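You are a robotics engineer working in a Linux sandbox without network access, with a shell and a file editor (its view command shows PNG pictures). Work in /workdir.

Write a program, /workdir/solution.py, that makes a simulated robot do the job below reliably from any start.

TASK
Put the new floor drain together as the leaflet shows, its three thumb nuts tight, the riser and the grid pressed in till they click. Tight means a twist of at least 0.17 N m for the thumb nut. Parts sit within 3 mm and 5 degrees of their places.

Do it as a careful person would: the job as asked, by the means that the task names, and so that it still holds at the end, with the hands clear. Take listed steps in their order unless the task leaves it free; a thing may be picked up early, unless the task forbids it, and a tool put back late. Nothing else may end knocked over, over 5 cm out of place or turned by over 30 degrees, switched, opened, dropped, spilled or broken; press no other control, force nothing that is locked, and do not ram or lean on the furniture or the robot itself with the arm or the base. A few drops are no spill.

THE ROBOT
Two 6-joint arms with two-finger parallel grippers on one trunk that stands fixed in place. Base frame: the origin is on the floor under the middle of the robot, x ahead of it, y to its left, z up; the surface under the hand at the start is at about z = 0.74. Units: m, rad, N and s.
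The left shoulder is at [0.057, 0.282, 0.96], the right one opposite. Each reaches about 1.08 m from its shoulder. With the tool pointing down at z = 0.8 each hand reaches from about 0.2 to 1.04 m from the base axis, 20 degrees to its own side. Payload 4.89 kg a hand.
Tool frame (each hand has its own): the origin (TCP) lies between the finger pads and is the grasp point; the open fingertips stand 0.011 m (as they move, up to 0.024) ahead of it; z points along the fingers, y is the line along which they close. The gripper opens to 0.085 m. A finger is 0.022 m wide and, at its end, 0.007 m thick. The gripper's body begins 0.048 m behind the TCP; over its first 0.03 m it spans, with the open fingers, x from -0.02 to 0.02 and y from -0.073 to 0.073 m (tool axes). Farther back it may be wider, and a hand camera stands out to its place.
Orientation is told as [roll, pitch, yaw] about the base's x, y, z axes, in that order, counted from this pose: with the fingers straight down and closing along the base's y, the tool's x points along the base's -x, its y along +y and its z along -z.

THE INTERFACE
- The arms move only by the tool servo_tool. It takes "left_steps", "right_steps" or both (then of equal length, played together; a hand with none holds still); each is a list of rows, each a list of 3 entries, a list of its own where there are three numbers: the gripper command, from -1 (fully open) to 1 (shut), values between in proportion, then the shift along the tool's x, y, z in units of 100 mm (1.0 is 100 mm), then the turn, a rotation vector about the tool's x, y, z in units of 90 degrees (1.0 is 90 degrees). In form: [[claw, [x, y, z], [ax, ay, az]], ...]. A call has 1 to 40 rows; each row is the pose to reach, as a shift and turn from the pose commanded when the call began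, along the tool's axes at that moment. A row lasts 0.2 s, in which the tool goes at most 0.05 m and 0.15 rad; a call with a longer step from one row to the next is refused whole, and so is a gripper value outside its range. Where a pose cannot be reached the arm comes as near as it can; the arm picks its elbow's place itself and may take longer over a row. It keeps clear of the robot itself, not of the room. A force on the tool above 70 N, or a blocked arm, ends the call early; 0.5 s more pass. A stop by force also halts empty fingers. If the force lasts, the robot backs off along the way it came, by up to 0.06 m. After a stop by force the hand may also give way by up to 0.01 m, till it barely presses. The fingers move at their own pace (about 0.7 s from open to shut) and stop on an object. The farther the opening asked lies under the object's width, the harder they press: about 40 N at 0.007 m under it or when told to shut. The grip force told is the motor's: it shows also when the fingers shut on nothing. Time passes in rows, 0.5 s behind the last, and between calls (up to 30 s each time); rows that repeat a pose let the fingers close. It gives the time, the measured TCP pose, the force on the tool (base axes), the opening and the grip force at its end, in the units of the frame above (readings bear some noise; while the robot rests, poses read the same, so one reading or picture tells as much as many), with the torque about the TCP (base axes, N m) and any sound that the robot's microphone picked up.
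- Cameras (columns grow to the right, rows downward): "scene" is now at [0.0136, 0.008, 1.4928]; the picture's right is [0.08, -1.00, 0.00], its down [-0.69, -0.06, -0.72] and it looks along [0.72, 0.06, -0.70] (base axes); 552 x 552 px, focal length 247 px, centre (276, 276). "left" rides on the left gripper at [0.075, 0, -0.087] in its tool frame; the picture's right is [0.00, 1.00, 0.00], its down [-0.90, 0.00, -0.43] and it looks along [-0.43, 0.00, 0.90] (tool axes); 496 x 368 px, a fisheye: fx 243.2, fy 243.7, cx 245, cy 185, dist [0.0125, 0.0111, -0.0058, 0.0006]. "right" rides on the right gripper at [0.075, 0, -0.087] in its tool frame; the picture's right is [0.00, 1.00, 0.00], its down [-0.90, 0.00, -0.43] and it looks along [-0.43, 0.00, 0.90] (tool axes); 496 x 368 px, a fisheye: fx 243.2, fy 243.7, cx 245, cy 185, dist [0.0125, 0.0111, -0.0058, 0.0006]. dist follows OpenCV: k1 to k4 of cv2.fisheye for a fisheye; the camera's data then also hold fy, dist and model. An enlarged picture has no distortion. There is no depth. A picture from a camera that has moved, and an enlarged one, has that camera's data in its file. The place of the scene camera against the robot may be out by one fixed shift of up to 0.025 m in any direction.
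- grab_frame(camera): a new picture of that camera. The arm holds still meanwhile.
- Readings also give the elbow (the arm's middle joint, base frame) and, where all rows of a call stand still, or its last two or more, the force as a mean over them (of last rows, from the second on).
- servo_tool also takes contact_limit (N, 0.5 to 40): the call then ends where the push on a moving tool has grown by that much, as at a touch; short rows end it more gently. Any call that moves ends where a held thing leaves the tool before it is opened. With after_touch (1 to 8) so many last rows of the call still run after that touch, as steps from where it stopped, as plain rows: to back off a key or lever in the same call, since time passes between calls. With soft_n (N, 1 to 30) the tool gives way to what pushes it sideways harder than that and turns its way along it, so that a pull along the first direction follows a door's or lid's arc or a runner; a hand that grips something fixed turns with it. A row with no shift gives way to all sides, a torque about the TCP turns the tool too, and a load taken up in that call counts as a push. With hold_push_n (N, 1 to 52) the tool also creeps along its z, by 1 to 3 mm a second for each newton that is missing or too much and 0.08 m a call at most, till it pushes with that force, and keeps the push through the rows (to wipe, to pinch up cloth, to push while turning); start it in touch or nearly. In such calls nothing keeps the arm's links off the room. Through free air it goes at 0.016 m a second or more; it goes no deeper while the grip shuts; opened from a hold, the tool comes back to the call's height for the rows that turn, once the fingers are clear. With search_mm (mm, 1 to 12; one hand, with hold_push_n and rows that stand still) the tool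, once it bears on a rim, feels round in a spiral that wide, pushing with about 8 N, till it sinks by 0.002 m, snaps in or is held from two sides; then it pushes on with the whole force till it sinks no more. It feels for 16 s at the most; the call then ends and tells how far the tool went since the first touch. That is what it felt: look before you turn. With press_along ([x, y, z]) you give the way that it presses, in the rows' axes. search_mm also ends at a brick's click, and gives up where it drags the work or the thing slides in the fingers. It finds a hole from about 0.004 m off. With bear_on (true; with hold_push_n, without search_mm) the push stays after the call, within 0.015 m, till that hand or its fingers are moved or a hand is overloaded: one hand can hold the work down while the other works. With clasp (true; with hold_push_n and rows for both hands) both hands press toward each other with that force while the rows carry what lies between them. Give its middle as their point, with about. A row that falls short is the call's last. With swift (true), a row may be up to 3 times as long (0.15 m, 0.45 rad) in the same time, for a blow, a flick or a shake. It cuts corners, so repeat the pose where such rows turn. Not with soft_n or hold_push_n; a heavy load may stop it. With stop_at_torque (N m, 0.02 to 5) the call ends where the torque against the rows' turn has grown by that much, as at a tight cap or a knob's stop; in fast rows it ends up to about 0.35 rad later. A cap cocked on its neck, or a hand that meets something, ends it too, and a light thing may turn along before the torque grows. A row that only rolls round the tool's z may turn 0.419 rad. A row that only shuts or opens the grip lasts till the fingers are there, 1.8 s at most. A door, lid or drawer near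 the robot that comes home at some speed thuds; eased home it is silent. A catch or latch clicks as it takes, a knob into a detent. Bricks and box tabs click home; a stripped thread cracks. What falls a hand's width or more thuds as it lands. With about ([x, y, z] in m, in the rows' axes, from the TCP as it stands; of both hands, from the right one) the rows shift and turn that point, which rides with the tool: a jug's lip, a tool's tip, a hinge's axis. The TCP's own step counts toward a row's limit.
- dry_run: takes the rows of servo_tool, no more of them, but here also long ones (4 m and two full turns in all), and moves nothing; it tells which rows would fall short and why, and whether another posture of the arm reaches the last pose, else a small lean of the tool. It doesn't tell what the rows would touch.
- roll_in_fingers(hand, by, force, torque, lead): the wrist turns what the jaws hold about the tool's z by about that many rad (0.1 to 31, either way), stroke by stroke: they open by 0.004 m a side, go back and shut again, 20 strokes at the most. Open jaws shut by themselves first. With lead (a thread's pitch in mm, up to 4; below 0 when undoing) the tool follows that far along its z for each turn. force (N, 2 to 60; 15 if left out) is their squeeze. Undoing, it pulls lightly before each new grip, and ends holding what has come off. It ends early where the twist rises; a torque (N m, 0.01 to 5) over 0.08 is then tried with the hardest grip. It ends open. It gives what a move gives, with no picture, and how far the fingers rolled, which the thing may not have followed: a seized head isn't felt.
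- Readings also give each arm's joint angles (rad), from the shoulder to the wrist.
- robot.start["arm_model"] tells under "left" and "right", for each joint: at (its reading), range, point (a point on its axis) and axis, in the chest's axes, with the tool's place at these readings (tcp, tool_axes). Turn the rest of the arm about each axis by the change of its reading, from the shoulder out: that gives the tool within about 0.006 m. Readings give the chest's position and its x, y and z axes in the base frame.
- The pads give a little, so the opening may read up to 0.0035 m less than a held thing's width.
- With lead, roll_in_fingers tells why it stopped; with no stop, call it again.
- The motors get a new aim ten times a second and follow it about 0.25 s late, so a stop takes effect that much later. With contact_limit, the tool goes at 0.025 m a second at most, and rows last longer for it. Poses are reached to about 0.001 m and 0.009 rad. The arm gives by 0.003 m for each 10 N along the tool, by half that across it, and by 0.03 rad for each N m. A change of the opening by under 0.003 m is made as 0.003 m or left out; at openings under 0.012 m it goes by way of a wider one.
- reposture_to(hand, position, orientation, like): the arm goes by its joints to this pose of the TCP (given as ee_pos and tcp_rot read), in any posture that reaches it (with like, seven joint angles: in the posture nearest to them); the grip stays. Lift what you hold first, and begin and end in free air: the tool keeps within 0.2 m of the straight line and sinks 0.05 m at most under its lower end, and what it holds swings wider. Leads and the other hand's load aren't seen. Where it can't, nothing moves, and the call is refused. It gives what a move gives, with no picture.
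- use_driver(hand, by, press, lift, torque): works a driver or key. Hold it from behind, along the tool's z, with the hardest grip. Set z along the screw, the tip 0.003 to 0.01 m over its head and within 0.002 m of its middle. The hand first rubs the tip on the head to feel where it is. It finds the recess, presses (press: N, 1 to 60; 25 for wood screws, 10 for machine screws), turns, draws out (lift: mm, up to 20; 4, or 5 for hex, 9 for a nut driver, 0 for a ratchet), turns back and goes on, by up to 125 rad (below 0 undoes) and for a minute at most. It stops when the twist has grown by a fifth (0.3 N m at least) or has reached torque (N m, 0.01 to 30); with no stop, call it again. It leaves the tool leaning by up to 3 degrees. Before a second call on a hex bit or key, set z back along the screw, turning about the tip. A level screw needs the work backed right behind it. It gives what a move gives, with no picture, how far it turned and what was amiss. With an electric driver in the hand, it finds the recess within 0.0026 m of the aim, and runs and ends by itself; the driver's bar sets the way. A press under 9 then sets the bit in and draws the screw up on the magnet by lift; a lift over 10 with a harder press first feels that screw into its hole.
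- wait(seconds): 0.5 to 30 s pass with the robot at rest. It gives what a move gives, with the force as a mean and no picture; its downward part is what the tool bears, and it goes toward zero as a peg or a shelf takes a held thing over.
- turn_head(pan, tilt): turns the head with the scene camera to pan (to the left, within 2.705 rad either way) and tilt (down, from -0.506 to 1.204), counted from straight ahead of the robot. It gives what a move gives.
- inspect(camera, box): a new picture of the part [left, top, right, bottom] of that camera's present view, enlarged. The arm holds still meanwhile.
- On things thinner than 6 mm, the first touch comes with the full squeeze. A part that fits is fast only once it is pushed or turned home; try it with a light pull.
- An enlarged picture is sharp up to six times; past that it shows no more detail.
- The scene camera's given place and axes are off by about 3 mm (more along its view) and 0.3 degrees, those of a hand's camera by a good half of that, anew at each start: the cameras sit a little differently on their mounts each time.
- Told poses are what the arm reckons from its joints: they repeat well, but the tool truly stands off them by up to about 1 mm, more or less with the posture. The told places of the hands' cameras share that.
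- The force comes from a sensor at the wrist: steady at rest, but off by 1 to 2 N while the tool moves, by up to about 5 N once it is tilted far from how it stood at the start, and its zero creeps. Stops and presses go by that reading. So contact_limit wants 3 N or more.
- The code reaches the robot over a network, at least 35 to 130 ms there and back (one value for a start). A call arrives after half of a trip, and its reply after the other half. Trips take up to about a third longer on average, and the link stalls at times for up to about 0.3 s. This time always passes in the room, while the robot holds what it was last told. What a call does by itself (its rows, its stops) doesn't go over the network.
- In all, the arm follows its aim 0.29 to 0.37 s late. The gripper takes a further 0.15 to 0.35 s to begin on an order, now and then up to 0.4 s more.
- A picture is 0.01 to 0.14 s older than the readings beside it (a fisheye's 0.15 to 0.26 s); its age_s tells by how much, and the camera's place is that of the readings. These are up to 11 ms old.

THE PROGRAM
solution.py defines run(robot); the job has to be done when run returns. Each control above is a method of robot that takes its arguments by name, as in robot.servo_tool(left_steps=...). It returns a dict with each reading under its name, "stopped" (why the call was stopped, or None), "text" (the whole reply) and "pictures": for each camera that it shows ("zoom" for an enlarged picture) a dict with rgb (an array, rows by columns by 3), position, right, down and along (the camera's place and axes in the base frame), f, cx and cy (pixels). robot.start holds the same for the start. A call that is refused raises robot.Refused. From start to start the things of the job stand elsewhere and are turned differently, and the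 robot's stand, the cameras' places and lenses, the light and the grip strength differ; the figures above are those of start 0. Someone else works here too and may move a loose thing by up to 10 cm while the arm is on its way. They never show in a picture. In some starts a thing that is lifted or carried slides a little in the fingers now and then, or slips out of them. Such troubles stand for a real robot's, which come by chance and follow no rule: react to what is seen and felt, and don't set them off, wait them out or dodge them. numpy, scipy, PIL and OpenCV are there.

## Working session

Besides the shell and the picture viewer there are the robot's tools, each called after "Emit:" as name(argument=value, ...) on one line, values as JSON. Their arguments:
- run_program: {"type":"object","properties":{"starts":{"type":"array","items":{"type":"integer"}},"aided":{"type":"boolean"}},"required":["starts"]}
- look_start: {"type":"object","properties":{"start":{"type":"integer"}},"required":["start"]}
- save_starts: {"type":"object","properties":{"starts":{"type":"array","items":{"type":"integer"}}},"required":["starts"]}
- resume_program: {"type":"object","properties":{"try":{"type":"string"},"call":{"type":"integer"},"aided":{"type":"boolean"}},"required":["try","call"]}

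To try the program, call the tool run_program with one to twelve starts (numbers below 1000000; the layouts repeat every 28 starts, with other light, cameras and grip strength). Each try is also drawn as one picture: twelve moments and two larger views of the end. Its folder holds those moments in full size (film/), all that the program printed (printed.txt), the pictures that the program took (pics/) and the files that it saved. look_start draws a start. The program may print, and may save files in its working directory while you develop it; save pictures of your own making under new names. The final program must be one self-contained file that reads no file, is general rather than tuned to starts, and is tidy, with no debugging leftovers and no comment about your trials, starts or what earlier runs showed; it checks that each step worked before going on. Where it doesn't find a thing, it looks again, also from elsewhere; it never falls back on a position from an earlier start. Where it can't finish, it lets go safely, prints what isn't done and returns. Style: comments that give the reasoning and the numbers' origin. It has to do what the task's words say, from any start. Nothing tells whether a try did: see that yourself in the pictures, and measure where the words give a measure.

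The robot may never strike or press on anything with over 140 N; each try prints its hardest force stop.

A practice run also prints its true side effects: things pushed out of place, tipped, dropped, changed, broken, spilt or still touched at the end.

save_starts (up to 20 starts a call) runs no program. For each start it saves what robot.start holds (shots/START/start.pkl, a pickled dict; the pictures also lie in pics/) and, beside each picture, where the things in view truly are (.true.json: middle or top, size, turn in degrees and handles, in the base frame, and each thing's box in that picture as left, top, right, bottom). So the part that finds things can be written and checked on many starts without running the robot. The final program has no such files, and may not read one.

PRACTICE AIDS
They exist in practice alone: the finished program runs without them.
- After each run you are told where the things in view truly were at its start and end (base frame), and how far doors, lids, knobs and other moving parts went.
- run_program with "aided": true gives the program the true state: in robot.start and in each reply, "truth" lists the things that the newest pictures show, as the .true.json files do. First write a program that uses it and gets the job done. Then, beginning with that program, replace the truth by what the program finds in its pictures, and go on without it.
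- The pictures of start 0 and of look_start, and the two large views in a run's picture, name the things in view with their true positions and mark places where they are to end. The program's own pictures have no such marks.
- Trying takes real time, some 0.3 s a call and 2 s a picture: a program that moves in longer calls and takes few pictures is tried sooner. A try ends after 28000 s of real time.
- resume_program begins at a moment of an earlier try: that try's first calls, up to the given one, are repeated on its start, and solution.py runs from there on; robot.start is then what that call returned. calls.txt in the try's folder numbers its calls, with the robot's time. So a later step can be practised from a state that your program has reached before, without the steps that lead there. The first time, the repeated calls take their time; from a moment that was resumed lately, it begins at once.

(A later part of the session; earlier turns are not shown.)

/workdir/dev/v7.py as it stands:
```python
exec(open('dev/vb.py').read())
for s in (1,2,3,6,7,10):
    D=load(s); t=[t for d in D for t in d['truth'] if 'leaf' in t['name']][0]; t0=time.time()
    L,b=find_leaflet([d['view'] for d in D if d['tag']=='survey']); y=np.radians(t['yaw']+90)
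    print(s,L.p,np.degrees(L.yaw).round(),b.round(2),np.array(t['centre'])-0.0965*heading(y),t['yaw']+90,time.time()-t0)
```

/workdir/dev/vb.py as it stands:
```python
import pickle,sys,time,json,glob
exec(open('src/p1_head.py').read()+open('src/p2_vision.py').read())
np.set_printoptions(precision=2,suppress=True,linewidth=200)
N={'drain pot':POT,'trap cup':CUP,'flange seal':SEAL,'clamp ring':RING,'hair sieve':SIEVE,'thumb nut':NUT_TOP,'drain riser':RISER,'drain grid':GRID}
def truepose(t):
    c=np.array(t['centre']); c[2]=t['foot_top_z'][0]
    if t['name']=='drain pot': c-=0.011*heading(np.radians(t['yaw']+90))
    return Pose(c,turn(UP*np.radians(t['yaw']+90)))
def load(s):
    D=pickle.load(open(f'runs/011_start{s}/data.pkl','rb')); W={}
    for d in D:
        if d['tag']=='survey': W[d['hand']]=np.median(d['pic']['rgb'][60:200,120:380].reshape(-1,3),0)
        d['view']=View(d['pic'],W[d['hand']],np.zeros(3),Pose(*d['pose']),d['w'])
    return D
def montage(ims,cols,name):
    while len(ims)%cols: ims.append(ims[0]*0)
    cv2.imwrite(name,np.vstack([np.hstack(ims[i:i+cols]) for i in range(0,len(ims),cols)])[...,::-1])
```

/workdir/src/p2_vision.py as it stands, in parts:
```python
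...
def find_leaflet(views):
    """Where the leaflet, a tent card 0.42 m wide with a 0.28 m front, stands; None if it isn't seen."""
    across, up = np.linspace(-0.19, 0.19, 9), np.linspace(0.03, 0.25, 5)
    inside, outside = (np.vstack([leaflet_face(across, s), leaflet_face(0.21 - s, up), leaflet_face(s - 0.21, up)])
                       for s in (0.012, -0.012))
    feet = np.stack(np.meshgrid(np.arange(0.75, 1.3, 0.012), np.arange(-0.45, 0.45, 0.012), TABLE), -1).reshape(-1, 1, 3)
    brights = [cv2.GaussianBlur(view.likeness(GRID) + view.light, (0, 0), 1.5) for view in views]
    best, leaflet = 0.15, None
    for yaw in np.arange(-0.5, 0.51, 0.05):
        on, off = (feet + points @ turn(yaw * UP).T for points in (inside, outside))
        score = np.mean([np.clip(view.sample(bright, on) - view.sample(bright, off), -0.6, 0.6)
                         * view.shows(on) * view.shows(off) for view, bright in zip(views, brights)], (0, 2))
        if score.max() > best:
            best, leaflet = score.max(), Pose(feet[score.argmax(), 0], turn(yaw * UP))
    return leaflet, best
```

```bash
cd /workdir; sed -i 's/best, leaflet = 0.15, None/best, leaflet = 0.05, None/' src/p2_vision.py; python dev/v7.py; grep -E "^(push|first|fwd|back|holder|rest|inch|  STOP)" runs/009_start0/printed.txt | cut -c1-230 | head -32
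```

```text
1 [ 1.13 -0.04  0.74] 11.0 0.15 [ 1.14 -0.05  0.87] 12.0 1.0900647640228271
2 [ 1.   -0.11  0.74] -0.0 0.43 [ 1.01 -0.13  0.87] 1.0 1.0677011013031006
3 [ 0.94 -0.04  0.74] 3.0 0.45 [ 0.94 -0.04  0.87] 3.0 0.9880008697509766
6 [1.04 0.11 0.74] -3.0 0.34 [1.04 0.13 0.87] -4.0 1.0783655643463135
7 [ 1.1  -0.11  0.74] 3.0 0.23 [ 1.1  -0.12  0.87] 2.0 1.1465096473693848
10 [ 1.11 -0.01  0.74] -0.0 0.21 [ 1.11 -0.01  0.87] 0.0 1.0841038227081299
push: t=73.6 p=[0.7565, 0.1491, 0.8445] r=[0.004, 0.002, 0.005] F=[-0.4, -0.3, 2.7] M=[0.05, -0.03, 0.01] w=0.0232 g=23.8 stop=None 
first: t=76.0 p=[0.7567, 0.1492, 0.844] r=[0.0, -0.001, -2.897] F=[-1.0, -0.2, 2.8] M=[0.09, -0.07, 0.04] w=0.0232 g=23.8 stop=None 
back: t=80.2 p=[0.7567, 0.1488, 0.8426] r=[0.0, -0.003, 2.704] F=[-0.5, -0.4, 0.0] M=[0.07, -0.08, 0.0] w=0.0345 g=0.1 stop=None 
fwd: t=84.8 p=[0.7572, 0.1489, 0.8417] r=[-0.002, -0.004, -2.894] F=[-0.3, 0.0, 0.2] M=[0.06, -0.06, 0.02] w=0.0235 g=15.7 stop=None 
back: t=89.1 p=[0.7569, 0.1488, 0.8416] r=[-0.002, -0.004, 2.704] F=[-0.3, -0.3, -0.7] M=[0.06, -0.04, 0.02] w=0.034 g=0.0 stop=None 
fwd: t=94.6 p=[0.7562, 0.149, 0.841] r=[-0.004, -0.004, -2.895] F=[-0.2, 0.1, -0.4] M=[0.07, -0.03, 0.02] w=0.024 g=15.4 stop=None 
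back: t=98.9 p=[0.7566, 0.149, 0.8408] r=[-0.002, -0.003, 2.707] F=[-0.2, -0.4, 0.1] M=[0.06, -0.03, 0.03] w=0.0345 g=0.1 stop=None 
fwd: t=102.9 p=[0.7568, 0.149, 0.8397] r=[-0.003, -0.003, -2.895] F=[0.2, -1.0, -0.1] M=[0.15, 0.0, 0.02] w=0.0232 g=14.7 stop=None 
back: t=107.0 p=[0.7566, 0.149, 0.8402] r=[-0.004, -0.002, 2.704] F=[-0.2, -0.6, -0.2] M=[0.09, -0.01, 0.0] w=0.0335 g=0.1 stop=None 
fwd: t=112.3 p=[0.7567, 0.1489, 0.8394] r=[-0.004, -0.002, -2.894] F=[0.0, -0.2, -0.3] M=[0.07, -0.04, 0.03] w=0.0235 g=14.5 stop=None 
back: t=115.9 p=[0.7565, 0.1488, 0.8393] r=[0.004, -0.002, 1.107] F=[0.1, -0.2, -0.2] M=[0.05, 0.02, 0.01] w=0.034 g=0.0 stop=None 
holder near: t=119.5 p=[0.7976, -0.0467, 0.8948] r=[0.002, -0.609, 1.784] F=[-0.7, 0.1, -0.7] M=[0.04, -0.06, -0.05] w=0.0195 g=0.1 stop=None 
holder hover: t=121.1 p=[0.782, 0.0299, 0.8414] r=[0.002, -0.613, 1.777] F=[-0.4, -0.3, -0.3] M=[0.05, -0.02, -0.04] w=0.0195 g=0.2 stop=None 
holder: t=122.7 p=[0.7822, 0.03, 0.8351] r=[-0.002, -0.616, 1.777] F=[-3.5, -0.2, 16.0] M=[-0.01, 0.09, 0.01] w=0.0195 g=1.0 stop=None 
fwd: t=126.0 p=[0.7564, 0.1492, 0.8392] r=[-0.003, 0.0, -1.896] F=[1.8, -0.2, 2.1] M=[0.05, -0.02, 0.02] w=0.024 g=38.9 stop=None 
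holder: t=126.0 p=[0.7823, 0.0302, 0.8352] r=[-0.002, -0.616, 1.778] F=[-2.4, 0.7, 12.3] M=[-0.02, 0.06, 0.1] w=0.0195 g=0.1 stop=None 
back: t=129.1 p=[0.7564, 0.1493, 0.8391] r=[0.001, -0.002, 1.103] F=[0.3, -0.6, -0.4] M=[0.09, 0.04, 0.0] w=0.0335 g=0.1 stop=None 
fwd: t=132.1 p=[0.7562, 0.1482, 0.8385] r=[-0.005, 0.004, -1.892] F=[1.0, -0.4, -0.3] M=[0.03, 0.02, 0.03] w=0.0232 g=40.0 stop=None 
holder: t=132.1 p=[0.7826, 0.0301, 0.8352] r=[-0.002, -0.616, 1.775] F=[-1.9, 0.7, 12.0] M=[0.0, 0.03, -0.02] w=0.0195 g=0.1 stop=None 
back: t=135.3 p=[0.7565, 0.1487, 0.8381] r=[0.004, 0.0, 1.105] F=[0.2, -0.7, -0.1] M=[0.12, 0.03, 0.01] w=0.0345 g=0.1 stop=None 
fwd: t=138.5 p=[0.7564, 0.1488, 0.8376] r=[-0.005, 0.0, -1.892] F=[1.2, -0.3, -0.1] M=[0.03, 0.01, 0.11] w=0.0235 g=39.1 stop=None 
holder: t=138.5 p=[0.7827, 0.0301, 0.8352] r=[-0.004, -0.616, 1.777] F=[-2.0, 0.4, 12.4] M=[0.04, -0.01, -0.04] w=0.0195 g=0.1 stop=None 
back: t=141.6 p=[0.7564, 0.149, 0.8383] r=[0.002, -0.002, 1.107] F=[0.1, -0.4, -0.4] M=[0.07, 0.01, 0.01] w=0.0345 g=0.0 stop=None 
  STOP 143.9 stopped in row 4 (left hand): the torque grew by the amount asked; the commanded pose is now the measured one
fwd: t=143.9 p=[0.7561, 0.1488, 0.8374] r=[0.002, 0.0, 0.326] F=[-0.2, -0.3, -0.3] M=[0.03, -0.03, -0.15] w=0.024 g=39.8 stop=stopped in row 4 (le 
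holder: t=143.9 p=[0.7827, 0.03, 0.8352] r=[-0.004, -0.616, 1.78] F=[-1.2, 0.3, 12.0] M=[0.02, 0.01, 0.05] w=0.0195 g=0.1 stop=stopped in row 4 (le 
rest: t=145.1 p=[0.7561, 0.1487, 0.8374] r=[0.002, 0.0, 0.335] F=[-0.2, -0.5, -0.1] M=[0.06, 0.06, -0.13] w=0.024 g=40.5 stop=None 
inch: t=146.0 p=[0.7569, 0.1488, 0.8375] r=[0.004, -0.002, 0.285] F=[0.9, -0.8, -0.1] M=[0.1, -0.04, 0.19] w=0.024 g=40.4 stop=None 
inch: t=147.0 p=[0.7569, 0.1489, 0.8374] r=[0.002, -0.002, 0.227] F=[1.5, -0.4, -0.1] M=[0.04, 0.01, 0.2] w=0.024 g=39.7 stop=None 
inch: t=147.9 p=[0.7568, 0.1488, 0.8374] r=[0.002, -0.001, 0.166] F=[1.4, -0.8, -0.9] M=[0.09, 0.01, 0.2] w=0.024 g=39.7 stop=None 
inch: t=148.9 p=[0.7568, 0.1488, 0.8374] r=[0.002, -0.002, 0.109] F=[1.0, -0.7, -0.5] M=[0.08, -0.07, 0.2] w=0.024 g=39.6 stop=None 
inch: t=149.9 p=[0.7568, 0.1488, 0.8374] r=[0.002, -0.002, 0.044] F=[1.9, -0.4, -0.4] M=[0.04, 0.07, 0.21] w=0.024 g=39.9 stop=None 
```

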